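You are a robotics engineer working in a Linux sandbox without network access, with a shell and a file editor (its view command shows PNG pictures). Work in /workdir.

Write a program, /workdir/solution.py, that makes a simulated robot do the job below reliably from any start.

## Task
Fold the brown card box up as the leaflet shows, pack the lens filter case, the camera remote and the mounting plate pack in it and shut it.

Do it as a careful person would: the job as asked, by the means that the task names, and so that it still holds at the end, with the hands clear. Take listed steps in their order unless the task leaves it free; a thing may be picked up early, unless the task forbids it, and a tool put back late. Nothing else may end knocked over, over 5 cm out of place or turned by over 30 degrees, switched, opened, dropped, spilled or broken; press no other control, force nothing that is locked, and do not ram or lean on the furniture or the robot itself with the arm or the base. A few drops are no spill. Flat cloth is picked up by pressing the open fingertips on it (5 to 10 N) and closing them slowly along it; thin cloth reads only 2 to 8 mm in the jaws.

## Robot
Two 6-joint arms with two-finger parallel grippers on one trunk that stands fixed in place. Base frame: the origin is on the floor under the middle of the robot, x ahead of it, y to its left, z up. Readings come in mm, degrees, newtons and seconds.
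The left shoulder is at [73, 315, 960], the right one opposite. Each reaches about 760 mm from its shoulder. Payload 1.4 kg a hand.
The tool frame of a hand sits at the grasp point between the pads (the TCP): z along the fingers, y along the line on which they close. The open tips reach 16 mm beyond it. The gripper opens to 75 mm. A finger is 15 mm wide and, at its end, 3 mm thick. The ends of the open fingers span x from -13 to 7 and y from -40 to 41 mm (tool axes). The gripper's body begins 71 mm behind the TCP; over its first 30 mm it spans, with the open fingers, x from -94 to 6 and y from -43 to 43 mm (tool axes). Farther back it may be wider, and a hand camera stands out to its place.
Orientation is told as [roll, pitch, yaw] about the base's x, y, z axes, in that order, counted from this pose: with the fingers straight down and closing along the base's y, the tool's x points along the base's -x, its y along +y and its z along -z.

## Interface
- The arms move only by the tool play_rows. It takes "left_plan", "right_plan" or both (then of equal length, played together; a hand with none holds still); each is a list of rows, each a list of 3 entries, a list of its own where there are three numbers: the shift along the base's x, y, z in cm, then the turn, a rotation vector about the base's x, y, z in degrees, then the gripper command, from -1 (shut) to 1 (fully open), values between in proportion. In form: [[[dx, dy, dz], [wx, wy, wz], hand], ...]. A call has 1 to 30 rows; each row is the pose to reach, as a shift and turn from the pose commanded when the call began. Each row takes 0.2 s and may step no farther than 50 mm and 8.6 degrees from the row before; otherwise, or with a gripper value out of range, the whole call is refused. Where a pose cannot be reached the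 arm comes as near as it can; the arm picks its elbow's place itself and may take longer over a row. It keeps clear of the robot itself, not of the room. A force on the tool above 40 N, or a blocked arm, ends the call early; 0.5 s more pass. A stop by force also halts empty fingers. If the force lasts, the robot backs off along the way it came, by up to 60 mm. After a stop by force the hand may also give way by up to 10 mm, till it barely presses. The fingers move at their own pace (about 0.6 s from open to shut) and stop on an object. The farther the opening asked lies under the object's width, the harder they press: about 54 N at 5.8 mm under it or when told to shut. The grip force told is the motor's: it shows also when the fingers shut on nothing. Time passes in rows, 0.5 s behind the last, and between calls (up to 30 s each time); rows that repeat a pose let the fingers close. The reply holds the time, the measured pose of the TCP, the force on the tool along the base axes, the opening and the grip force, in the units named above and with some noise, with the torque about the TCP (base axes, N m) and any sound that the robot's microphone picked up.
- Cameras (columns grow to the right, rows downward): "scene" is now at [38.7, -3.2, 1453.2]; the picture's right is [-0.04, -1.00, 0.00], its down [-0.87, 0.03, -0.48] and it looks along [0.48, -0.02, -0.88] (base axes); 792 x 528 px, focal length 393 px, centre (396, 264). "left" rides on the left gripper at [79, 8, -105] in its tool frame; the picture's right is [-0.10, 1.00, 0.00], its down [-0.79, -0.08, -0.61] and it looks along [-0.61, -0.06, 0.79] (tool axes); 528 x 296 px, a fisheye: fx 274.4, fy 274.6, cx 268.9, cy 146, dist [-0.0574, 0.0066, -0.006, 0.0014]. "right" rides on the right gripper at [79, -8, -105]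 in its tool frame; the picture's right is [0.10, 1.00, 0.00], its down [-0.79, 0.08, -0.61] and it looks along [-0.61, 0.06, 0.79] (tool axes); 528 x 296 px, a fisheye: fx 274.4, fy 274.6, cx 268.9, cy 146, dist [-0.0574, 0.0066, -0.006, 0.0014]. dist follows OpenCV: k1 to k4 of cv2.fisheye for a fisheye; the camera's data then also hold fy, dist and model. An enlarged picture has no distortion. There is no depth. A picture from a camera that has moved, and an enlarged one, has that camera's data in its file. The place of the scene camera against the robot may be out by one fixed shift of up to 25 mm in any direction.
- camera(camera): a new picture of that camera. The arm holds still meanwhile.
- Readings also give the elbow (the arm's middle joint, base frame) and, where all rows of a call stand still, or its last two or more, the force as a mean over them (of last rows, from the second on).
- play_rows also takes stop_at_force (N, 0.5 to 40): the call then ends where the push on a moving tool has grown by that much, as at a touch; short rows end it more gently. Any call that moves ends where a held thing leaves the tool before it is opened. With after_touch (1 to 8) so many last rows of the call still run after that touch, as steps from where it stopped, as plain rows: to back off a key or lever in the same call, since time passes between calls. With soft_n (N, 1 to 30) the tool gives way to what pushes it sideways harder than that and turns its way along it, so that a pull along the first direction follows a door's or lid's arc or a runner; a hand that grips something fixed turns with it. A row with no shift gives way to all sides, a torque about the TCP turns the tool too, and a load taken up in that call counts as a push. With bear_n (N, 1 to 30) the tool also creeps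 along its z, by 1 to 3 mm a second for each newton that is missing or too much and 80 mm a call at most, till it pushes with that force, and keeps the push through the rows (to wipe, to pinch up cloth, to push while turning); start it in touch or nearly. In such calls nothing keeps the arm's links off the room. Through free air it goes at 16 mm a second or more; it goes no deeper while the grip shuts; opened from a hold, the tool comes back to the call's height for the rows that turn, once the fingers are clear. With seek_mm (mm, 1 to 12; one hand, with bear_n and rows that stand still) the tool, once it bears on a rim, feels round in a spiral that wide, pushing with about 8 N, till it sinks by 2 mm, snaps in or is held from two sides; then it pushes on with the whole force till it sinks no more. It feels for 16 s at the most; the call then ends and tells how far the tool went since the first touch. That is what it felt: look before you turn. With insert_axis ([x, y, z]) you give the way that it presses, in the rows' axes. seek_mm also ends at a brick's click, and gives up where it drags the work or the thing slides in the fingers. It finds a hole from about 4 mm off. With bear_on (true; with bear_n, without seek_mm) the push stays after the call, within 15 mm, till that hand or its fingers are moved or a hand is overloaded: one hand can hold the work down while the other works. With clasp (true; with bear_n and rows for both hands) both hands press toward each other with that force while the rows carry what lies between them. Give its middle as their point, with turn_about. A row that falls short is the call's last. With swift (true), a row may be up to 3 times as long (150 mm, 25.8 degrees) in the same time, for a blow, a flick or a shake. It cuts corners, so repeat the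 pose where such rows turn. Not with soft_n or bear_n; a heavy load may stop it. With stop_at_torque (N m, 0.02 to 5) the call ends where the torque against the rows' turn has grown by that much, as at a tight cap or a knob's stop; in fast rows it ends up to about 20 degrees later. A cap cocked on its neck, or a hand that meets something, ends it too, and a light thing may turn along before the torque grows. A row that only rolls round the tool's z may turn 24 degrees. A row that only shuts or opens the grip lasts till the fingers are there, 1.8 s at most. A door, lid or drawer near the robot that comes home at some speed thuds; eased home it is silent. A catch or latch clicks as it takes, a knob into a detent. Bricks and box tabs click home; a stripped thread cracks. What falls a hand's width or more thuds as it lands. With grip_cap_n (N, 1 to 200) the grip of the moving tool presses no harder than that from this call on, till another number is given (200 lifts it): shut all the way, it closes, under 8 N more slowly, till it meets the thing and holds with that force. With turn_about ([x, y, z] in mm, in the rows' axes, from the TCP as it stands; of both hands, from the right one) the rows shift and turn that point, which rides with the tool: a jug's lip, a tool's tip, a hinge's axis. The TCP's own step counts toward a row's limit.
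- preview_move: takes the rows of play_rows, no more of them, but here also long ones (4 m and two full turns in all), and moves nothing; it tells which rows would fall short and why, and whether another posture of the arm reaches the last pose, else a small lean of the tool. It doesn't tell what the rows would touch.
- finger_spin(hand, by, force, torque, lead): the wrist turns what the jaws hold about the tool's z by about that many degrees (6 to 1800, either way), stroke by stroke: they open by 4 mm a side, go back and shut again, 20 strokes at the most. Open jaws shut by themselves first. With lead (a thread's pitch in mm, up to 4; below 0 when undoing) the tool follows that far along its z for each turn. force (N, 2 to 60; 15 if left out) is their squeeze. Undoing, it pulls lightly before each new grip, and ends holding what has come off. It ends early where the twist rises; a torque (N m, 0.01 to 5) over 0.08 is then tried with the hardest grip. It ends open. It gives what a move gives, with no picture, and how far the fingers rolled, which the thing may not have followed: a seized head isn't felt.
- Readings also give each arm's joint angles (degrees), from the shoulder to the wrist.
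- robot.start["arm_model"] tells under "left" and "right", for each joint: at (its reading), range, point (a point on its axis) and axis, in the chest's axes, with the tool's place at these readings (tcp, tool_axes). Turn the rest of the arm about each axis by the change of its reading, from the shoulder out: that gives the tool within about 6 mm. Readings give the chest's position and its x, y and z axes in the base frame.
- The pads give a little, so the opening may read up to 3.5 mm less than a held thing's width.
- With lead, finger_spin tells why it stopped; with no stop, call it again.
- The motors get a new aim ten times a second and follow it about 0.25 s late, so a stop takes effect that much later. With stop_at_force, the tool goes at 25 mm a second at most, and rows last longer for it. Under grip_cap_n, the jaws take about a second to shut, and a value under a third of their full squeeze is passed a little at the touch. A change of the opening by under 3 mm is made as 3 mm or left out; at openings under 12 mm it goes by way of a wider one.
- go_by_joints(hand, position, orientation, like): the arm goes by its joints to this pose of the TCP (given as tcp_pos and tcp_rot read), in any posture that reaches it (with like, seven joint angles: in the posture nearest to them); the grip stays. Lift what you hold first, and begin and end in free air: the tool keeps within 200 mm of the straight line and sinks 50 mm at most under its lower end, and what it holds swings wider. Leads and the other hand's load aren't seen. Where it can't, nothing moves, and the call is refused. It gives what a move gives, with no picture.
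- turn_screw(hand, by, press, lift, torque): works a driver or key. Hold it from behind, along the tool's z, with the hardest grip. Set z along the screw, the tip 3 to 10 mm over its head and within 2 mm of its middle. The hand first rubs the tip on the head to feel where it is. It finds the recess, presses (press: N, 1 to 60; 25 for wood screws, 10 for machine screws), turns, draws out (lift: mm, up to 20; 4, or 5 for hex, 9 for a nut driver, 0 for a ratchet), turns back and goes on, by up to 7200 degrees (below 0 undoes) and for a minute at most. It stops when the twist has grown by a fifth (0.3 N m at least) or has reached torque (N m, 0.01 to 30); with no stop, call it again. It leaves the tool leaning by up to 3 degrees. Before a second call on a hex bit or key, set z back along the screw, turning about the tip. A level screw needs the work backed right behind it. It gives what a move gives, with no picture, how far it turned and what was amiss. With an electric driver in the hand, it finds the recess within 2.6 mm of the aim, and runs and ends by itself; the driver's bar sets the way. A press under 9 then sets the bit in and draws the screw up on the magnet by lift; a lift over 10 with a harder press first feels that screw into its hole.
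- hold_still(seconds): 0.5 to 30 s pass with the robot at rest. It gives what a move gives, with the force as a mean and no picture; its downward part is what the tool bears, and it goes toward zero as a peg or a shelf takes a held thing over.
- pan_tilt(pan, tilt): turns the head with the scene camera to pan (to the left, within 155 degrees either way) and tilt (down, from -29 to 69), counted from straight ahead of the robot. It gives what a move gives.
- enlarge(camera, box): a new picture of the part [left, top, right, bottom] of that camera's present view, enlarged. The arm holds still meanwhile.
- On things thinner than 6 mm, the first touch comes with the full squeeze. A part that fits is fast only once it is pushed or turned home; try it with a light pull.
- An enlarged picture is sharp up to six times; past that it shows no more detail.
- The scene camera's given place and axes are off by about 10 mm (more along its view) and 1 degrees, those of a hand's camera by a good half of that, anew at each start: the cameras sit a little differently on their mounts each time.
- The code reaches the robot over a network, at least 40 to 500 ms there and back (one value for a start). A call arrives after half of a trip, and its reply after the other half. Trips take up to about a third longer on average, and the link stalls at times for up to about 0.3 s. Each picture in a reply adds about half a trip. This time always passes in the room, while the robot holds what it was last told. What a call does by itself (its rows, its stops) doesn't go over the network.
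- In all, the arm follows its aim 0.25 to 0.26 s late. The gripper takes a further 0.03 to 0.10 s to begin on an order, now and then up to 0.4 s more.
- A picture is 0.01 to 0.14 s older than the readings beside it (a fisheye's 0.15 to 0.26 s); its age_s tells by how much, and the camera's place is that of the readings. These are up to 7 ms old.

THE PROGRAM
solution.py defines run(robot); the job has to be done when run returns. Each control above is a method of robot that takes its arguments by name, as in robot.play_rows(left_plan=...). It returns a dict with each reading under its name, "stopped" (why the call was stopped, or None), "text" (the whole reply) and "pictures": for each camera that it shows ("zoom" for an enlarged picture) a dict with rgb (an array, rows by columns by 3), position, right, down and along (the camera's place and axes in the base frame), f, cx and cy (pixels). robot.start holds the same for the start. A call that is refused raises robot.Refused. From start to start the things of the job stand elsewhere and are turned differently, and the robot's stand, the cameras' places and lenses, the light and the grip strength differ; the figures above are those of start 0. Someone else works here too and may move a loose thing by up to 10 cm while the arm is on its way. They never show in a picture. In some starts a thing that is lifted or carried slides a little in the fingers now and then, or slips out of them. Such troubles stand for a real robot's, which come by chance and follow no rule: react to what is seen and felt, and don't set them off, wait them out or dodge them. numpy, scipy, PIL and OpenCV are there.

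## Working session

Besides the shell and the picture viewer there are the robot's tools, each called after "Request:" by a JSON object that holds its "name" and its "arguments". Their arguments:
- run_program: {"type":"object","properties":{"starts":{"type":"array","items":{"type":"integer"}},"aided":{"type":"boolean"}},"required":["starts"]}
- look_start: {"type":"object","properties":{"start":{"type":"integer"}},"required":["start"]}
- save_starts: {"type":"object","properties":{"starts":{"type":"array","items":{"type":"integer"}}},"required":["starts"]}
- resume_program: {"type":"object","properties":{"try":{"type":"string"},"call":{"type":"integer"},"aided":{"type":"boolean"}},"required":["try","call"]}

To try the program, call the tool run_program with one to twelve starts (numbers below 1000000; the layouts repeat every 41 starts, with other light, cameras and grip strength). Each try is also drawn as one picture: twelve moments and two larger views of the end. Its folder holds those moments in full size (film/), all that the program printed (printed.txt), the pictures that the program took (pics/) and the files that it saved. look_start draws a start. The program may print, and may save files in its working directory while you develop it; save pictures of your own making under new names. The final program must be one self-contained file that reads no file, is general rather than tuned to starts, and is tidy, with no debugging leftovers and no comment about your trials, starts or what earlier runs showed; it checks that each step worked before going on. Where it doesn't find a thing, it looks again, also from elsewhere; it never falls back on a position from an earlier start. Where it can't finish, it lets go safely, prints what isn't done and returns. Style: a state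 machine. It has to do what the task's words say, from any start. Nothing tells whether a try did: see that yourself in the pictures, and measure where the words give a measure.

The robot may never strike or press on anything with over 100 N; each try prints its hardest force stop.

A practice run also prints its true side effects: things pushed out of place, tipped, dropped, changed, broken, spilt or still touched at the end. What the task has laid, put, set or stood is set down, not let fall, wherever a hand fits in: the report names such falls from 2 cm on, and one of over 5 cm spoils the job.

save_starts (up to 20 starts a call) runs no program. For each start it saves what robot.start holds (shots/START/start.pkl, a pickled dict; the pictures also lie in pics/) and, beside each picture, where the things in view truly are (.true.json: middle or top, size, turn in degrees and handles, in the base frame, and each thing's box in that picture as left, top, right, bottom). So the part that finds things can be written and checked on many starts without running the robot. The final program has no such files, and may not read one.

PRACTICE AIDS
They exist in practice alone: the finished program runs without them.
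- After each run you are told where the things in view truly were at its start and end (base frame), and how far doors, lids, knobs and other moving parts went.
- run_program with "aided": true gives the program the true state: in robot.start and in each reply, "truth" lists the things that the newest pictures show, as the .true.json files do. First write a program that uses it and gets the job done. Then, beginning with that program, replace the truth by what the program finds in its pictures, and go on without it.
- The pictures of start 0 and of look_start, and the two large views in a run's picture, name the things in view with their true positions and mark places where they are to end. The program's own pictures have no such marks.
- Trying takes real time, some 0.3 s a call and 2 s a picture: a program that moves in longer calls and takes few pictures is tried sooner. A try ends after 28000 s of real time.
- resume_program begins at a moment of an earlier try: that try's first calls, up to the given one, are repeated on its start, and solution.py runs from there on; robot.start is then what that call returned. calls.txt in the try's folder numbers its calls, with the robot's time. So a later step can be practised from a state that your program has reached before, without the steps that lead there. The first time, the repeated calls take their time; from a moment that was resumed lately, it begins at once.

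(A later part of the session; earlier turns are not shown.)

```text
truly, at the start (base frame, mm): brown card box middle [377.0, 47.0, 741.0], turned 169.0 degrees; lens filter case middle [515.0, 429.0, 748.0], turned -109.0 degrees; brown card box inside top [377.0, 46.0, 743.0], turned 169.0 degrees; camera remote middle [286.0, 415.0, 748.0], turned 89.0 degrees; mounting plate pack middle [282.0, -368.0, 748.0], turned 92.0 degrees; brown card box right front ear middle [281.0, 186.0, 741.0], turned to -0.0 degrees (shut 90.0, open 0.0); brown card box lid flap middle [311.0, -295.0, 741.0], turned to 0.0 degrees (shut 90.0, open 0.0); brown card box inner wall middle [412.0, 231.0, 741.0], turned to -0.0 degrees (shut 90.0, open 0.0); brown card box wall top middle [406.0, 199.0, 741.0], turned to -0.0 degrees (shut 90.0, open 0.0); brown card box front wall middle [400.0, 166.0, 741.0], turned to -0.0 degrees (shut 90.0, open 0.0); brown card box right side middle [258.0, 70.0, 741.0], turned to -0.0 degrees (shut 90.0, open 0.0); brown card box left lid wing middle [440.0, -210.0, 741.0], turned to 0.0 degrees (shut 90.0, open 0.0); brown card box lid middle [332.0, -186.0, 741.0], turned to 0.0 degrees (shut 90.0, open 0.0); brown card box left front ear middle [518.0, 140.0, 741.0], turned to -0.0 degrees (shut 90.0, open 0.0); brown card box right lid wing middle [223.0, -169.0, 741.0], turned to 0.0 degrees (shut 90.0, open 0.0); brown card box left side middle [496.0, 24.0, 741.0], turned to 0.0 degrees (shut 90.0, open 0.0)
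truly, at the end (base frame, mm): brown card box middle [418.0, 138.0, 741.0], turned -178.0 degrees; lens filter case middle [463.0, 117.0, 751.0], turned -88.0 degrees; brown card box inside top [418.0, 136.0, 743.0], turned -178.0 degrees; camera remote middle [390.0, 170.0, 751.0], turned 92.0 degrees; brown card box right front ear middle [353.0, 225.0, 771.0], turned to 89.6 degrees (shut 90.0, open 0.0); brown card box wall top middle [415.0, 227.0, 801.0], turned to 84.6 degrees (shut 90.0, open 0.0); brown card box front wall middle [415.0, 230.0, 771.0], turned to 89.5 degrees (shut 90.0, open 0.0); brown card box inner wall middle [415.0, 223.0, 772.0], turned to 94.6 degrees (shut 90.0, open 0.0); brown card box lid flap middle [415.0, 218.0, 774.0], turned to 87.6 degrees (shut 90.0, open 0.0); brown card box right side middle [326.0, 136.0, 771.0], turned to 89.6 degrees (shut 90.0, open 0.0); brown card box right lid wing middle [332.0, 132.0, 777.0], turned to 93.4 degrees (shut 90.0, open 0.0); brown card box lid middle [418.0, 131.0, 800.0], turned to 92.3 degrees (shut 90.0, open 0.0)
truly, parts that move: brown card box right front ear turns from 90 (shut) to 0 (open) degrees: -0 at the start, -7 to 150.1 on the way, 89.6 at the end; brown card box lid flap turns from 90 (shut) to 0 (open) degrees: 0 at the start, 0 to 137.3 on the way, 87.6 at the end; brown card box inner wall turns from 90 (shut) to 0 (open) degrees: -0 at the start, -0.3 to 120.4 on the way, 94.6 at the end; brown card box wall top turns from 90 (shut) to 0 (open) degrees: -0 at the start, -0 to 88.2 on the way, 84.6 at the end; brown card box front wall turns from 90 (shut) to 0 (open) degrees: -0 at the start, -0.2 to 90.6 on the way, 89.5 at the end; brown card box right side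 turns from 90 (shut) to 0 (open) degrees: -0 at the start, -0 to 140 on the way, 89.6 at the end; brown card box left lid wing turns from 90 (shut) to 0 (open) degrees: 0 at the start, 0 to 160.5 on the way, 95.6 at the end; brown card box lid turns from 90 (shut) to 0 (open) degrees: 0 at the start, -1.2 to 92.8 on the way, 92.3 at the end
The box is folded, packed and shut.

start 110: the program ran to its end; ended at 1075 s after 706 calls; force stops 0; side effects: none; picture: runs/102_start110/film.png
truly, at the start (base frame, mm): brown card box middle [390.0, 158.0, 741.0], turned 166.0 degrees; lens filter case middle [423.0, 426.0, 748.0], turned -108.0 degrees; brown card box inside top [390.0, 156.0, 743.0], turned 166.0 degrees; camera remote middle [537.0, 550.0, 748.0], turned -92.0 degrees; mounting plate pack middle [437.0, -303.0, 748.0], turned 173.0 degrees; brown card box right back ear middle [244.0, 72.0, 741.0], turned to 0.0 degrees (shut 90.0, open 0.0); brown card box right lid wing middle [225.0, -50.0, 741.0], turned to 0.0 degrees (shut 90.0, open 0.0); brown card box right front ear middle [301.0, 301.0, 741.0], turned to -0.0 degrees (shut 90.0, open 0.0); brown card box back wall middle [361.0, 40.0, 741.0], turned to -0.0 degrees (shut 90.0, open 0.0); brown card box lid middle [333.0, -73.0, 741.0], turned to -0.0 degrees (shut 90.0, open 0.0); brown card box front wall middle [419.0, 275.0, 741.0], turned to -0.0 degrees (shut 90.0, open 0.0); brown card box wall top middle [427.0, 307.0, 741.0], turned to -0.0 degrees (shut 90.0, open 0.0); brown card box right side middle [272.0, 187.0, 741.0], turned to -0.0 degrees (shut 90.0, open 0.0); brown card box inner wall middle [435.0, 339.0, 741.0], turned to -0.0 degrees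 (shut 90.0, open 0.0); brown card box lid flap middle [307.0, -181.0, 741.0], turned to 0.0 degrees (shut 90.0, open 0.0); brown card box left lid wing middle [439.0, -103.0, 741.0], turned to 0.0 degrees (shut 90.0, open 0.0)
truly, at the end (base frame, mm): brown card box middle [421.0, 131.0, 741.0], turned 180.0 degrees; lens filter case middle [459.0, 111.0, 751.0], turned -92.0 degrees; brown card box wall top middle [422.0, 219.0, 801.0], turned to 84.7 degrees (shut 90.0, open 0.0); brown card box front wall middle [422.0, 223.0, 771.0], turned to 89.5 degrees (shut 90.0, open 0.0); brown card box inner wall middle [422.0, 216.0, 772.0], turned to 94.5 degrees (shut 90.0, open 0.0); brown card box lid flap middle [422.0, 211.0, 773.0], turned to 87.2 degrees (shut 90.0, open 0.0); brown card box right side middle [329.0, 132.0, 771.0], turned to 89.6 degrees (shut 90.0, open 0.0); brown card box right lid wing middle [335.0, 128.0, 776.0], turned to 92.0 degrees (shut 90.0, open 0.0); brown card box lid middle [421.0, 124.0, 799.0], turned to 92.7 degrees (shut 90.0, open 0.0)
truly, parts that move: brown card box right back ear turns from 90 (shut) to 0 (open) degrees: 0 at the start, -3.7 to 155.5 on the way, 90.2 at the end; brown card box right lid wing turns from 90 (shut) to 0 (open) degrees: 0 at the start, 0 to 155.9 on the way, 92 at the end; brown card box right front ear turns from 90 (shut) to 0 (open) degrees: -0 at the start, -3.6 to 149.9 on the way, 89.6 at the end; brown card box back wall turns from 90 (shut) to 0 (open) degrees: -0 at the start, -0.5 to 90.4 on the way, 87.9 at the end; brown card box lid turns from 90 (shut) to 0 (open) degrees: -0 at the start, -1.2 to 93 on the way, 92.7 at the end; brown card box front wall turns from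 90 (shut) to 0 (open) degrees: -0 at the start, -0.2 to 90.6 on the way, 89.5 at the end; brown card box wall top turns from 90 (shut) to 0 (open) degrees: -0 at the start, -0 to 89.3 on the way, 84.7 at the end; brown card box right side turns from 90 (shut) to 0 (open) degrees: -0 at the start, -0 to 137.1 on the way, 89.6 at the end
The box is folded, packed and shut.

start 111: the program ran to its end; ended at 1140 s after 672 calls; force stops 0; side effects: none; picture: runs/102_start111/film.png
truly, at the start (base frame, mm): brown card box middle [397.0, 16.0, 741.0], turned 170.0 degrees; lens filter case middle [532.0, 293.0, 748.0], turned 153.0 degrees; brown card box inside top [397.0, 14.0, 743.0], turned 170.0 degrees; camera remote middle [518.0, 419.0, 748.0], turned 106.0 degrees; mounting plate pack middle [343.0, -444.0, 748.0], turned -90.0 degrees; brown card box right front ear middle [298.0, 153.0, 741.0], turned to -0.0 degrees (shut 90.0, open 0.0); brown card box wall top middle [424.0, 168.0, 741.0], turned to -0.0 degrees (shut 90.0, open 0.0); brown card box inner wall middle [429.0, 200.0, 741.0], turned to -0.0 degrees (shut 90.0, open 0.0); brown card box front wall middle [418.0, 136.0, 741.0], turned to -0.0 degrees (shut 90.0, open 0.0); brown card box right back ear middle [258.0, -79.0, 741.0], turned to 0.0 degrees (shut 90.0, open 0.0); brown card box right side middle [278.0, 37.0, 741.0], turned to -0.0 degrees (shut 90.0, open 0.0); brown card box back wall middle [376.0, -103.0, 741.0], turned to -0.0 degrees (shut 90.0, open 0.0); brown card box left front ear middle [537.0, 111.0, 741.0], turned to -0.0 degrees (shut 90.0, open 0.0); brown card box right lid wing middle [247.0, -202.0, 741.0], turned to 0.0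 degrees (shut 90.0, open 0.0); brown card box lid middle [356.0, -218.0, 741.0], turned to 0.0 degrees (shut 90.0, open 0.0); brown card box left side middle [517.0, -5.0, 741.0], turned to 0.0 degrees (shut 90.0, open 0.0)
truly, at the end (base frame, mm): brown card box middle [434.0, 124.0, 741.0], turned 177.0 degrees; camera remote middle [417.0, 156.0, 751.0], turned 87.0 degrees; brown card box wall top middle [439.0, 213.0, 801.0], turned to 83.8 degrees (shut 90.0, open 0.0); brown card box front wall middle [439.0, 216.0, 771.0], turned to 89.6 degrees (shut 90.0, open 0.0); brown card box inner wall middle [439.0, 209.0, 772.0], turned to 95.5 degrees (shut 90.0, open 0.0); brown card box lid flap middle [438.0, 205.0, 771.0], turned to 86.5 degrees (shut 90.0, open 0.0); brown card box right side middle [343.0, 129.0, 771.0], turned to 89.6 degrees (shut 90.0, open 0.0); brown card box right lid wing middle [348.0, 125.0, 775.0], turned to 91.9 degrees (shut 90.0, open 0.0); brown card box lid middle [434.0, 117.0, 798.0], turned to 93.4 degrees (shut 90.0, open 0.0)
truly, parts that move: brown card box right front ear turns from 90 (shut) to 0 (open) degrees: -0 at the start, -5.4 to 150.8 on the way, 89.6 at the end; brown card box wall top turns from 90 (shut) to 0 (open) degrees: -0 at the start, -1 to 86.7 on the way, 83.8 at the end; brown card box inner wall turns from 90 (shut) to 0 (open) degrees: -0 at the start, -0.1 to 120.3 on the way, 95.5 at the end; brown card box front wall turns from 90 (shut) to 0 (open) degrees: -0 at the start, -0.2 to 91 on the way, 89.6 at the end; brown card box right back ear turns from 90 (shut) to 0 (open) degrees: 0 at the start, -5.4 to 156.3 on the way, 90.3 at the end; brown card box right side turns from 90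 (shut) to 0 (open) degrees: -0 at the start, -0 to 138.3 on the way, 89.6 at the end; brown card box back wall turns from 90 (shut) to 0 (open) degrees: -0 at the start, -1.3 to 90.4 on the way, 88 at the end; brown card box left front ear turns from 90 (shut) to 0 (open) degrees: -0 at the start, -21.9 to 150.9 on the way, 89.6 at the end
The box is folded, packed and shut.

start 112: the program ran to its end; ended at 994 s after 665 calls; force stops 0; side effects: none; picture: runs/102_start112/film.png
truly, at the start (base frame, mm): brown card box middle [421.0, 76.0, 741.0], turned 167.0 degrees; lens filter case middle [622.0, 358.0, 748.0], turned -97.0 degrees; brown card box inside top [421.0, 75.0, 743.0], turned 167.0 degrees; camera remote middle [381.0, 396.0, 748.0], turned 38.0 degrees; mounting plate pack middle [331.0, -448.0, 748.0], turned -130.0 degrees; brown card box right lid wing middle [260.0, -134.0, 741.0], turned to 0.0 degrees (shut 90.0, open 0.0); brown card box lid middle [369.0, -155.0, 741.0], turned to 0.0 degrees (shut 90.0, open 0.0); brown card box right back ear middle [277.0, -12.0, 741.0], turned to 0.0 degrees (shut 90.0, open 0.0); brown card box back wall middle [394.0, -42.0, 741.0], turned to -0.0 degrees (shut 90.0, open 0.0); brown card box right front ear middle [329.0, 218.0, 741.0], turned to -0.0 degrees (shut 90.0, open 0.0); brown card box right side middle [303.0, 103.0, 741.0], turned to -0.0 degrees (shut 90.0, open 0.0); brown card box lid flap middle [344.0, -264.0, 741.0], turned to 0.0 degrees (shut 90.0, open 0.0); brown card box left lid wing middle [475.0, -183.0, 741.0], turned to 0.0 degrees (shut 90.0, open 0.0); brown card box left back ear middle [513.0, -65.0, 741.0], turned to 0.0 degrees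 (shut 90.0, open 0.0); brown card box front wall middle [448.0, 195.0, 741.0], turned to -0.0 degrees (shut 90.0, open 0.0); brown card box wall top middle [455.0, 227.0, 741.0], turned to -0.0 degrees (shut 90.0, open 0.0)
truly, at the end (base frame, mm): brown card box middle [428.0, 131.0, 741.0], turned 179.0 degrees; lens filter case middle [472.0, 106.0, 751.0], turned -93.0 degrees; brown card box wall top middle [430.0, 219.0, 801.0], turned to 84.5 degrees (shut 90.0, open 0.0); brown card box front wall middle [430.0, 222.0, 771.0], turned to 89.5 degrees (shut 90.0, open 0.0); brown card box inner wall middle [430.0, 215.0, 772.0], turned to 94.8 degrees (shut 90.0, open 0.0); brown card box lid flap middle [430.0, 211.0, 777.0], turned to 88.2 degrees (shut 90.0, open 0.0); brown card box right side middle [337.0, 132.0, 771.0], turned to 89.5 degrees (shut 90.0, open 0.0); brown card box right lid wing middle [342.0, 129.0, 778.0], turned to 92.4 degrees (shut 90.0, open 0.0); brown card box lid middle [428.0, 123.0, 801.0], turned to 91.6 degrees (shut 90.0, open 0.0)
truly, parts that move: brown card box right lid wing turns from 90 (shut) to 0 (open) degrees: 0 at the start, 0 to 156.6 on the way, 92.4 at the end; brown card box lid turns from 90 (shut) to 0 (open) degrees: 0 at the start, -1.2 to 91.8 on the way, 91.6 at the end; brown card box right back ear turns from 90 (shut) to 0 (open) degrees: 0 at the start, -12.4 to 157.1 on the way, 90.1 at the end; brown card box back wall turns from 90 (shut) to 0 (open) degrees: -0 at the start, -1 to 90.4 on the way, 87.9 at the end; brown card box right front ear turns from 90 (shut) to 0 (open) degrees: -0 at the start, -12.2 to 150 on the way, 89.6 at the end; brown card box right side turns from 90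 (shut) to 0 (open) degrees: -0 at the start, -0 to 142 on the way, 89.5 at the end; brown card box lid flap turns from 90 (shut) to 0 (open) degrees: 0 at the start, 0 to 137.4 on the way, 88.2 at the end; brown card box left lid wing turns from 90 (shut) to 0 (open) degrees: 0 at the start, 0 to 153.3 on the way, 90.8 at the end
The box is folded, packed and shut.

start 113: the program ran to its end; ended at 992 s after 721 calls; force stops 0; side effects: none; picture: runs/102_start113/film.png
truly, at the start (base frame, mm): brown card box middle [404.0, 88.0, 741.0], turned 146.0 degrees; lens filter case middle [288.0, 339.0, 748.0], turned -163.0 degrees; brown card box inside top [404.0, 87.0, 743.0], turned 146.0 degrees; camera remote middle [429.0, 398.0, 748.0], turned -43.0 degrees; mounting plate pack middle [329.0, -362.0, 748.0], turned 12.0 degrees; brown card box back wall middle [337.0, -13.0, 741.0], turned to -0.0 degrees (shut 90.0, open 0.0); brown card box right back ear middle [239.0, 58.0, 741.0], turned to 0.0 degrees (shut 90.0, open 0.0); brown card box lid middle [273.0, -109.0, 741.0], turned to 0.0 degrees (shut 90.0, open 0.0); brown card box right lid wing middle [179.0, -51.0, 741.0], turned to 0.0 degrees (shut 90.0, open 0.0); brown card box right side middle [304.0, 155.0, 741.0], turned to 0.0 degrees (shut 90.0, open 0.0); brown card box left back ear middle [440.0, -77.0, 741.0], turned to 0.0 degrees (shut 90.0, open 0.0); brown card box left lid wing middle [362.0, -174.0, 741.0], turned to 0.0 degrees (shut 90.0, open 0.0); brown card box right front ear middle [369.0, 253.0, 741.0], turned to -0.0 degrees (shut 90.0, open 0.0); brown card box lid flap middle [211.0, -202.0, 741.0], turned to 0.0 degrees (shut 90.0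, open 0.0); brown card box left side middle [505.0, 21.0, 741.0], turned to -0.0 degrees (shut 90.0, open 0.0); brown card box front wall middle [472.0, 189.0, 741.0], turned to -0.0 degrees (shut 90.0, open 0.0)
truly, at the end (base frame, mm): brown card box middle [420.0, 136.0, 741.0], turned 180.0 degrees; lens filter case middle [461.0, 116.0, 751.0], turned -2.0 degrees; brown card box right front ear middle [358.0, 225.0, 771.0], turned to 89.6 degrees (shut 90.0, open 0.0); brown card box wall top middle [421.0, 225.0, 801.0], turned to 85.2 degrees (shut 90.0, open 0.0); brown card box front wall middle [421.0, 228.0, 771.0], turned to 89.5 degrees (shut 90.0, open 0.0); brown card box inner wall middle [421.0, 221.0, 772.0], turned to 94.1 degrees (shut 90.0, open 0.0); brown card box lid flap middle [421.0, 216.0, 776.0], turned to 87.9 degrees (shut 90.0, open 0.0); brown card box right side middle [329.0, 137.0, 771.0], turned to 89.5 degrees (shut 90.0, open 0.0); brown card box right lid wing middle [334.0, 133.0, 778.0], turned to 90.8 degrees (shut 90.0, open 0.0); brown card box lid middle [420.0, 129.0, 801.0], turned to 91.9 degrees (shut 90.0, open 0.0)
truly, parts that move: brown card box back wall turns from 90 (shut) to 0 (open) degrees: -0 at the start, -1.1 to 90.4 on the way, 87.8 at the end; brown card box right back ear turns from 90 (shut) to 0 (open) degrees: 0 at the start, -11.3 to 155.7 on the way, 89.5 at the end; brown card box lid turns from 90 (shut) to 0 (open) degrees: 0 at the start, -1.2 to 92 on the way, 91.9 at the end; brown card box right lid wing turns from 90 (shut) to 0 (open) degrees: 0 at the start, 0 to 153.9 on the way, 90.8 at the end; brown card box right side turns from 90 (shut) to 0 (open) degrees: 0 at the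 start, 0 to 141.5 on the way, 89.5 at the end; brown card box left back ear turns from 90 (shut) to 0 (open) degrees: 0 at the start, -20.6 to 150.8 on the way, 89.5 at the end; brown card box left lid wing turns from 90 (shut) to 0 (open) degrees: 0 at the start, 0 to 154.8 on the way, 91.6 at the end; brown card box right front ear turns from 90 (shut) to 0 (open) degrees: -0 at the start, -11.1 to 150.4 on the way, 89.6 at the end
The box is folded, packed and shut.

start 114: the program ran to its end; ended at 1233 s after 727 calls; force stops 0; side effects: none; picture: runs/102_start114/film.png
truly, at the start (base frame, mm): brown card box middle [508.0, -26.0, 741.0], turned 167.0 degrees; lens filter case middle [457.0, 309.0, 748.0], turned -16.0 degrees; brown card box inside top [508.0, -28.0, 743.0], turned 167.0 degrees; camera remote middle [567.0, 280.0, 748.0], turned 141.0 degrees; mounting plate pack middle [611.0, -524.0, 748.0], turned 71.0 degrees; brown card box right back ear middle [364.0, -115.0, 741.0], turned to 0.0 degrees (shut 90.0, open 0.0); brown card box right side middle [390.0, 0.0, 741.0], turned to -0.0 degrees (shut 90.0, open 0.0); brown card box right lid wing middle [348.0, -237.0, 741.0], turned to 0.0 degrees (shut 90.0, open 0.0); brown card box back wall middle [482.0, -144.0, 741.0], turned to -0.0 degrees (shut 90.0, open 0.0); brown card box lid middle [457.0, -258.0, 741.0], turned to 0.0 degrees (shut 90.0, open 0.0); brown card box right front ear middle [416.0, 115.0, 741.0], turned to -0.0 degrees (shut 90.0, open 0.0); brown card box lid flap middle [432.0, -366.0, 741.0], turned to 0.0 degrees (shut 90.0, open 0.0); brown card box left back ear middle [601.0, -167.0, 741.0], turned to 0.0 degrees (shut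 90.0, open 0.0); brown card box front wall middle [535.0, 92.0, 741.0], turned to -0.0 degrees (shut 90.0, open 0.0); brown card box left lid wing middle [563.0, -285.0, 741.0], turned to 0.0 degrees (shut 90.0, open 0.0); brown card box left side middle [626.0, -52.0, 741.0], turned to 0.0 degrees (shut 90.0, open 0.0)
truly, at the end (base frame, mm): brown card box middle [454.0, 136.0, 741.0], turned 178.0 degrees; lens filter case middle [491.0, 113.0, 751.0], turned -3.0 degrees; brown card box right front ear middle [395.0, 226.0, 771.0], turned to 89.6 degrees (shut 90.0, open 0.0); brown card box wall top middle [457.0, 224.0, 801.0], turned to 84.8 degrees (shut 90.0, open 0.0); brown card box front wall middle [457.0, 228.0, 771.0], turned to 89.5 degrees (shut 90.0, open 0.0); brown card box inner wall middle [457.0, 221.0, 772.0], turned to 94.5 degrees (shut 90.0, open 0.0); brown card box lid flap middle [457.0, 216.0, 777.0], turned to 88.1 degrees (shut 90.0, open 0.0); brown card box right side middle [363.0, 139.0, 771.0], turned to 89.6 degrees (shut 90.0, open 0.0); brown card box right lid wing middle [368.0, 135.0, 778.0], turned to 92.2 degrees (shut 90.0, open 0.0); brown card box lid middle [454.0, 129.0, 801.0], turned to 91.6 degrees (shut 90.0, open 0.0)
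truly, parts that move: brown card box right back ear turns from 90 (shut) to 0 (open) degrees: 0 at the start, -6 to 155.7 on the way, 89.5 at the end; brown card box right side turns from 90 (shut) to 0 (open) degrees: -0 at the start, -0 to 138.6 on the way, 89.6 at the end; brown card box right lid wing turns from 90 (shut) to 0 (open) degrees: 0 at the start, 0 to 156.1 on the way, 92.2 at the end; brown card box back wall turns from 90 (shut) to 0 (open) degrees: -0 at the start, -0.7 to 90.4 on the way, 87.8 at the end; brown card box lid turns from 90 (shut) to 0 (open) degrees: 0 at the start, -1.2 to 93.5 on the way, 91.6 at the end; brown card box right front ear turns from 90 (shut) to 0 (open) degrees: -0 at the start, -5.9 to 150.2 on the way, 89.6 at the end; brown card box lid flap turns from 90 (shut) to 0 (open) degrees: 0 at the start, 0 to 137.1 on the way, 88.1 at the end; brown card box left back ear turns from 90 (shut) to 0 (open) degrees: 0 at the start, -24.9 to 151.8 on the way, 89.5 at the end
The box is folded, packed and shut.
```

```bash
cd /workdir && cmp solution.py /tmp/final_v1.py && echo same && ls runs | grep '^102_' && ls runs/102_start40 runs/102_start40/film | head -60 && cat tools/mont.py
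```

```text
same
102_start104
102_start105
102_start106
102_start107
102_start108
102_start109
102_start110
102_start111
102_start112
102_start113
102_start114
102_start40
runs/102_start40:
calls.txt
film
film.png
pics
printed.txt
solution.py

runs/102_start40/film:
00_0s.png
01_43s.png
02_77s.png
03_114s.png
04_163s.png
05_224s.png
06_349s.png
07_459s.png
08_567s.png
09_701s.png
10_822s.png
11_949s.png
import cv2,numpy as np,glob,sys,os
# usage: mont.py rundir pattern cols width [indices]
cv2.imwrite('view/a.png',np.zeros((8,8,3),np.uint8)); d=sys.argv[1]
if d=='last': d=sorted(glob.glob('runs/*'))[-1]
elif not os.path.isdir(d): d=sorted(glob.glob(f'runs/{d}*'))[-1]
fs=sorted(glob.glob(f'{d}/{sys.argv[2]}'),key=lambda f:os.path.basename(f))
cols=int(sys.argv[3]);w=int(sys.argv[4])
if len(sys.argv)>5: fs=eval('fs[%s]'%sys.argv[5]) if ':' in sys.argv[5] else [fs[int(i)] for i in sys.argv[5].split(',')]
ims=[]
for f in fs:
    im=cv2.imread(f)
    if not ims: h=int(w*im.shape[0]/im.shape[1])
    im=cv2.resize(im,(w,h),interpolation=cv2.INTER_AREA);cv2.putText(im,os.path.basename(f)[:-4],(4,16),0,.5,(0,0,255),2);ims.append(im)
while len(ims)%cols: ims.append(ims[0]*0)
cv2.imwrite('view/a.png',np.vstack([np.hstack(ims[i:i+cols]) for i in range(0,len(ims),cols)]));print(d,len(fs))
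```

```bash
cd /workdir && for d in runs/102_start*; do echo $d $(wc -l < $d/calls.txt) $(ls $d/pics/*.png | wc -l) "$(cat $d/printed.txt | tail -2)"; done; head -30 runs/102_start40/calls.txt | cut -c1-220
```

```text
runs/102_start104 709 183 The box is folded, packed and shut.
runs/102_start105 768 194 The box is folded, packed and shut.
runs/102_start106 674 167 The box is folded, packed and shut.
runs/102_start107 636 166 The box is folded, packed and shut.
runs/102_start108 701 182 The box is folded, packed and shut.
runs/102_start109 735 189 The box is folded, packed and shut.
runs/102_start110 706 169 The box is folded, packed and shut.
runs/102_start111 672 163 The box is folded, packed and shut.
runs/102_start112 665 163 The box is folded, packed and shut.
runs/102_start113 721 174 The box is folded, packed and shut.
runs/102_start114 727 184 The box is folded, packed and shut.
runs/102_start40 678 172 The box is folded, packed and shut.
1 1.4 s go_by_joints
2 3.1 s go_by_joints
3 4.3 s pan_tilt
4 4.5 s camera
5 5.8 s enlarge
6 6.1 s camera
7 7.6 s play_rows
8 9.8 s go_by_joints
9 10.9 s hold_still
10 11.1 s camera
11 12.2 s go_by_joints
12 13.4 s hold_still
13 13.6 s camera
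14 14.7 s go_by_joints
15 16.0 s hold_still
16 16.1 s camera
17 17.4 s go_by_joints
18 18.6 s hold_still
19 18.8 s camera
20 20.7 s go_by_joints
21 21.9 s hold_still
22 22.0 s camera
23 23.2 s go_by_joints
24 24.4 s hold_still
25 24.5 s camera
26 26.1 s go_by_joints
27 27.3 s hold_still
28 27.6 s camera
29 29.1 s go_by_joints
30 30.2 s hold_still
```

View /workdir/runs/102_start40/film.png

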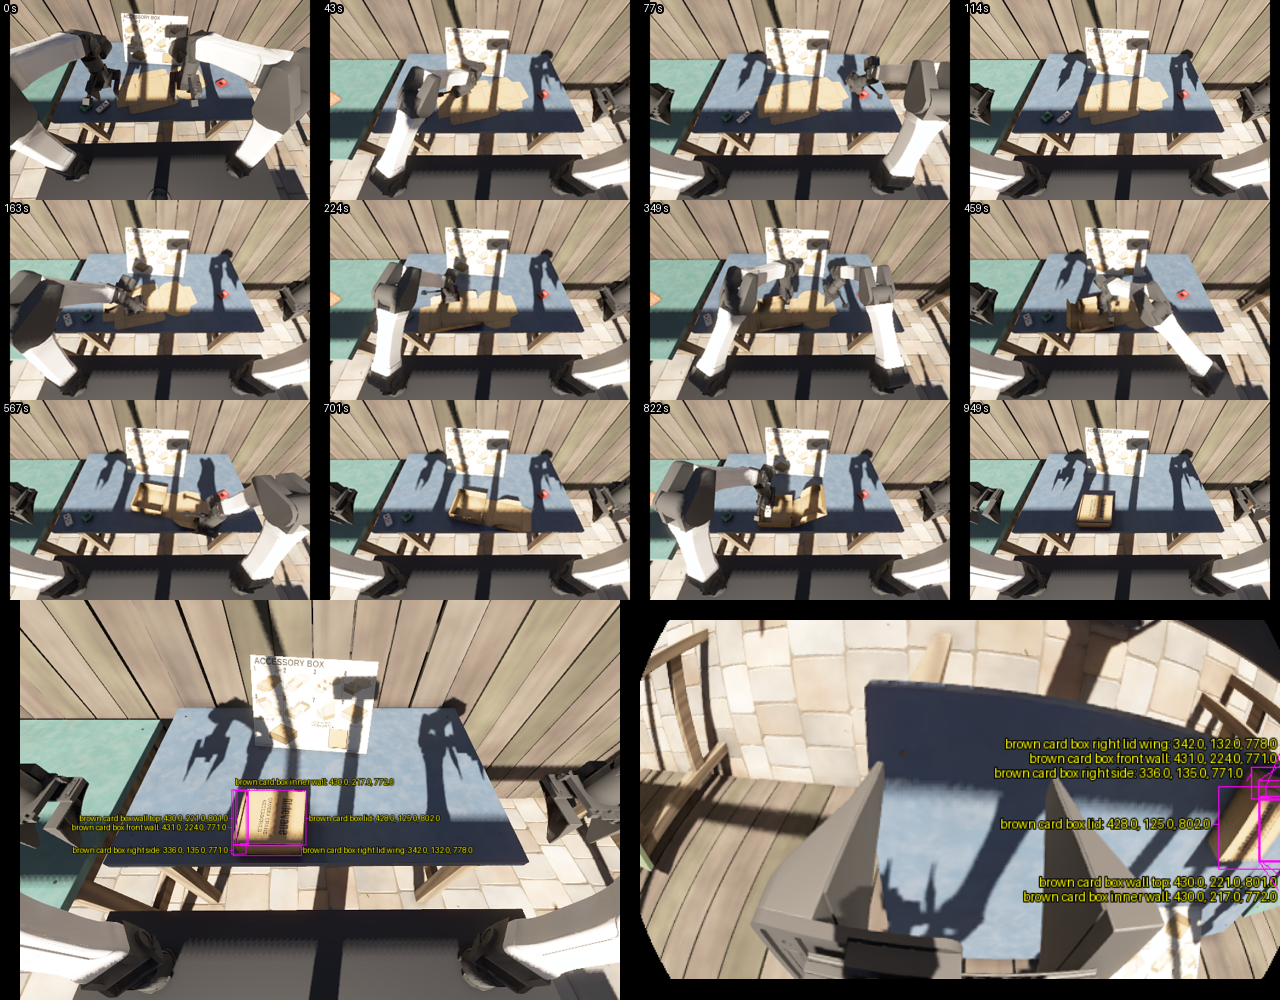

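```bash
cd /workdir && ls runs/102_start40/pics/*.png | sed 's/.*\///' | tr '\n' ' '; echo; grep -n "def \|^class " src/f_job.py
```

```text
000_left.png 000_right.png 000_scene.png 004_scene.png 005_zoom.png 006_left.png 011_left.png 014_left.png 018_left.png 021_left.png 025_left.png 028_left.png 032_left.png 035_left.png 039_left.png 042_left.png 046_left.png 049_left.png 053_left.png 056_left.png 060_left.png 063_left.png 067_left.png 070_left.png 072_right.png 077_right.png 081_right.png 084_right.png 088_right.png 091_right.png 095_right.png 098_right.png 102_right.png 105_right.png 109_right.png 112_right.png 116_right.png 119_right.png 123_right.png 126_right.png 130_right.png 133_right.png 136_right.png 139_zoom.png 140_scene.png 141_scene.png 142_zoom.png 143_scene.png 144_zoom.png 145_scene.png 146_zoom.png 147_zoom.png 148_zoom.png 149_zoom.png 152_left.png 167_zoom.png 168_zoom.png 169_zoom.png 170_zoom.png 185_zoom.png 201_zoom.png 202_zoom.png 203_zoom.png 205_zoom.png 218_zoom.png 219_zoom.png 220_zoom.png 221_zoom.png 241_zoom.png 242_zoom.png 243_zoom.png 244_zoom.png 264_zoom.png 265_zoom.png 266_zoom.png 267_zoom.png 281_zoom.png 282_zoom.png 283_zoom.png 284_zoom.png 328_zoom.png 329_zoom.png 330_zoom.png 331_zoom.png 349_zoom.png 350_zoom.png 351_zoom.png 352_zoom.png 369_zoom.png 370_zoom.png 371_zoom.png 372_zoom.png 389_zoom.png 390_zoom.png 391_zoom.png 392_zoom.png 419_zoom.png 420_zoom.png 421_zoom.png 422_zoom.png 431_zoom.png 451_zoom.png 452_zoom.png 453_zoom.png 454_zoom.png 468_zoom.png 469_zoom.png 470_zoom.png 471_zoom.png 483_zoom.png 484_zoom.png 485_zoom.png 486_zoom.png 497_zoom.png 498_zoom.png 499_zoom.png 500_zoom.png 519_zoom.png 520_zoom.png 521_zoom.png 522_zoom.png 534_zoom.png 535_zoom.png 536_zoom.png 537_zoom.png 548_zoom.png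 549_zoom.png 550_zoom.png 551_zoom.png 566_zoom.png 567_zoom.png 568_zoom.png 569_zoom.png 585_zoom.png 586_zoom.png 587_zoom.png 588_zoom.png 601_zoom.png 602_zoom.png 603_zoom.png 604_zoom.png 612_zoom.png 633_zoom.png 634_zoom.png 635_zoom.png 636_zoom.png 639_left.png 653_zoom.png 654_zoom.png 655_zoom.png 656_zoom.png 659_left.png 662_zoom.png 663_zoom.png 664_scene.png 665_zoom.png 666_zoom.png 667_zoom.png 670_left.png 683_zoom.png 684_zoom.png 685_zoom.png 686_zoom.png 689_right.png 704_zoom.png 705_zoom.png 706_zoom.png 707_zoom.png 708_zoom.png 709_zoom.png 710_zoom.png 735_zoom.png 
17:def work_places(edge):
30:class Job:
33:    def __init__(self, robot):
53:    def run(self):
64:    def let_go(self):
70:    def look(self, place=None, **expected):
81:    def survey(self):
87:    def bring(self, goal, tolerance=(15, 5)):
101:    def swept(self, *places):
104:    def clear_way(self, goal):
114:    def obstacles(self, name, items):
118:        def depth(points):
128:    def take(self, plane, name, item):
140:    def set_aside(self, name, items):
153:    def slide(self, name, item, shift, starts):
159:    def deliver(self, source, target, name, height):
163:    def crowding(self, name, items, spots, places):
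171:    def free_way(self, name, items, hand):
179:    def free_spot(self, name, items, plane):
193:    def pry(self, name, hand):
200:    def stand_up(self, name, hand, start, finish, least):
221:    def crease_wing(self, name, least):
230:    def fold_sides(self):
238:    def fold_ears(self):
254:    def fold_front(self):
277:    def fold_lid_panels(self):
288:    def fold_back(self):
297:    def pack(self):
309:    def clear_of_walls(self, name, item):
320:    def way_in(self, name, items, place):
328:    def pack_one(self, name, items):
343:    def shut(self):
356:def run(robot):
```

```bash
cd /workdir && sed -n 290,362p src/f_job.py; for d in runs/102_start*; do echo $d $(ls $d/pics/*.png | sed 's/.*\///' | tail -12 | tr '\n' ' '); done
```

```text
        for _ in range(3):
            self.hands.raise_back(self.box)
            self.look(back=(0, 60), lid=(0, 30))
            if self.box.angles["back"] + self.box.angles["lid"] > 33:
                return "pack"
        raise Stuck("the back wall does not rise")

    def pack(self):
        for _ in range(16):
            items = self.eyes.items(self.box)
            loose = [name for name, item in items.items() if not self.box.contains(item)]
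            if loose:
                self.pack_one(min(loose, key=lambda name: -items[name].y), items)
            elif not self.box.place.near(self.places["back"], 20, 6):
                self.bring(self.places["back"])
            elif not any(self.clear_of_walls(name, item) for name, item in items.items()):
                return "shut"
        raise Stuck("a thing does not get into the box")

    def clear_of_walls(self, name, item):
        """Slide a packed thing inward if it lies where a wing or the flap has to go, and tell whether it did."""
        corners = self.box.place.local(item_corners(name, item))[:, :2]
        excess = corners - np.clip(corners, *ROOM_IN_BOX)
        if not excess.any():
            return False
        shift = -excess.sum(axis=0) / 4
        self.slide(name, item, self.box.place.vector(*(shift + 10 * unit(shift))), (0,))
        self.look()
        return True

    def way_in(self, name, items, place):
        """The cost of packing a thing into the box at a place, and the planes in which to take it and set it down."""
        options = []
        for plane, cost in self.hands.grips(name, items[name], self.obstacles(name, items), (10, 20, 25)):
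            target = Plane(self.rig, plane.hand, place.point(*IN_BOX[name], CARD), place.vector(0, 1), 1, plane.lean)
            options.append((max(cost, strain(plane.hand, *target.keys(((0, 0, 0), (0, 85, 0))))), plane, target))
        return min(options, key=lambda option: option[0])

    def pack_one(self, name, items):
        item = items[name]
        cost, plane, target = self.way_in(name, items, self.box.place)
        if cost > IN_REACH:
            for place in (self.places["back"], self.places["right hand"]):
                if self.way_in(name, items, place)[0] < IN_REACH - 5 and not self.box.place.near(place, 15, 5):
                    return self.bring(place)
            return self.set_aside(name, items)
        if self.take(plane, name, item):
            beyond_lid = self.box.place.local(item.origin)[1] < -HALF
            height = self.box.corners()[:, 2].max() - TABLE + 30 if beyond_lid else 85
            self.deliver(plane, target, name, height)
            target.go(self.hands.aloft(target, target, 0, height + 15).raised(0, self.rig.width(plane.hand)))
        self.look()

    def shut(self):
        for _ in range(5):
            if self.box.angles["back"] + self.box.angles["lid"] > 160:
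                self.hands.press_lid(self.box)
            else:
                self.bring(self.places["back"], (20, 6))
                self.hands.shut_lid(self.box)
            angles = self.look(back=(20, 92), lid=(0, 96), flap=(40, 104)).angles
            if angles["back"] > 78 and angles["back"] + angles["lid"] > 174:
                return "done"
        raise Stuck("the lid does not stay shut")


def run(robot):
    Job(robot).run()
runs/102_start104 716_zoom.png 717_zoom.png 718_zoom.png 721_right.png 736_zoom.png 737_zoom.png 738_zoom.png 739_zoom.png 740_zoom.png 741_zoom.png 742_zoom.png 766_zoom.png
runs/102_start105 773_zoom.png 774_scene.png 775_zoom.png 778_right.png 793_zoom.png 794_zoom.png 795_zoom.png 796_zoom.png 797_zoom.png 798_zoom.png 799_zoom.png 824_zoom.png
runs/102_start106 682_zoom.png 683_zoom.png 684_zoom.png 687_right.png 700_zoom.png 701_zoom.png 702_zoom.png 703_zoom.png 704_zoom.png 705_zoom.png 706_zoom.png 731_zoom.png
runs/102_start107 644_zoom.png 645_scene.png 646_zoom.png 649_right.png 663_zoom.png 664_zoom.png 665_zoom.png 666_zoom.png 667_zoom.png 668_zoom.png 669_zoom.png 694_zoom.png
runs/102_start108 716_zoom.png 717_zoom.png 718_zoom.png 719_zoom.png 727_zoom.png 728_zoom.png 729_zoom.png 730_zoom.png 731_zoom.png 732_zoom.png 733_zoom.png 758_zoom.png
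runs/102_start109 752_zoom.png 753_zoom.png 754_zoom.png 755_zoom.png 763_zoom.png 764_zoom.png 765_zoom.png 766_zoom.png 767_zoom.png 768_zoom.png 769_zoom.png 794_zoom.png
runs/102_start110 714_zoom.png 715_zoom.png 716_zoom.png 719_right.png 733_zoom.png 734_zoom.png 735_zoom.png 736_zoom.png 737_zoom.png 738_zoom.png 739_zoom.png 764_zoom.png
runs/102_start111 683_zoom.png 684_zoom.png 685_zoom.png 688_right.png 702_zoom.png 703_zoom.png 704_zoom.png 705_zoom.png 706_zoom.png 707_zoom.png 708_zoom.png 733_zoom.png
runs/102_start112 670_zoom.png 671_zoom.png 672_zoom.png 675_right.png 690_zoom.png 691_zoom.png 692_zoom.png 693_zoom.png 694_zoom.png 695_zoom.png 696_zoom.png 721_zoom.png
runs/102_start113 729_zoom.png 730_zoom.png 731_zoom.png 734_right.png 749_zoom.png 750_zoom.png 751_zoom.png 752_zoom.png 753_zoom.png 754_zoom.png 755_zoom.png 779_zoom.png
runs/102_start114 736_zoom.png 737_zoom.png 738_zoom.png 741_right.png 757_zoom.png 758_zoom.png 759_zoom.png 760_zoom.png 761_zoom.png 762_zoom.png 763_zoom.png 788_zoom.png
runs/102_start40 684_zoom.png 685_zoom.png 686_zoom.png 689_right.png 704_zoom.png 705_zoom.png 706_zoom.png 707_zoom.png 708_zoom.png 709_zoom.png 710_zoom.png 735_zoom.png
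```

```bash
cd /workdir && cat > /tmp/m.py <<'E'
import cv2,numpy as np,glob,sys,os
run=sys.argv[1]
for tag,idx in (('in',-5),('end',-1)):
    ims=[]
    for d in sorted(glob.glob(f'runs/{run}_start*')):
        f=sorted(glob.glob(d+'/pics/*_zoom.png'))[idx]
        im=cv2.imread(f); im=cv2.resize(im,(480,320),interpolation=cv2.INTER_AREA)
        cv2.putText(im,d.split('_')[-1],(4,18),0,.6,(0,0,255),2); ims.append(im)
    while len(ims)%3: ims.append(ims[0]*0)
    cv2.imwrite(f'view/{tag}.png',np.vstack([np.hstack(ims[i:i+3]) for i in range(0,len(ims),3)]))
E
python3 /tmp/m.py 102
```

```text
(no output)
```

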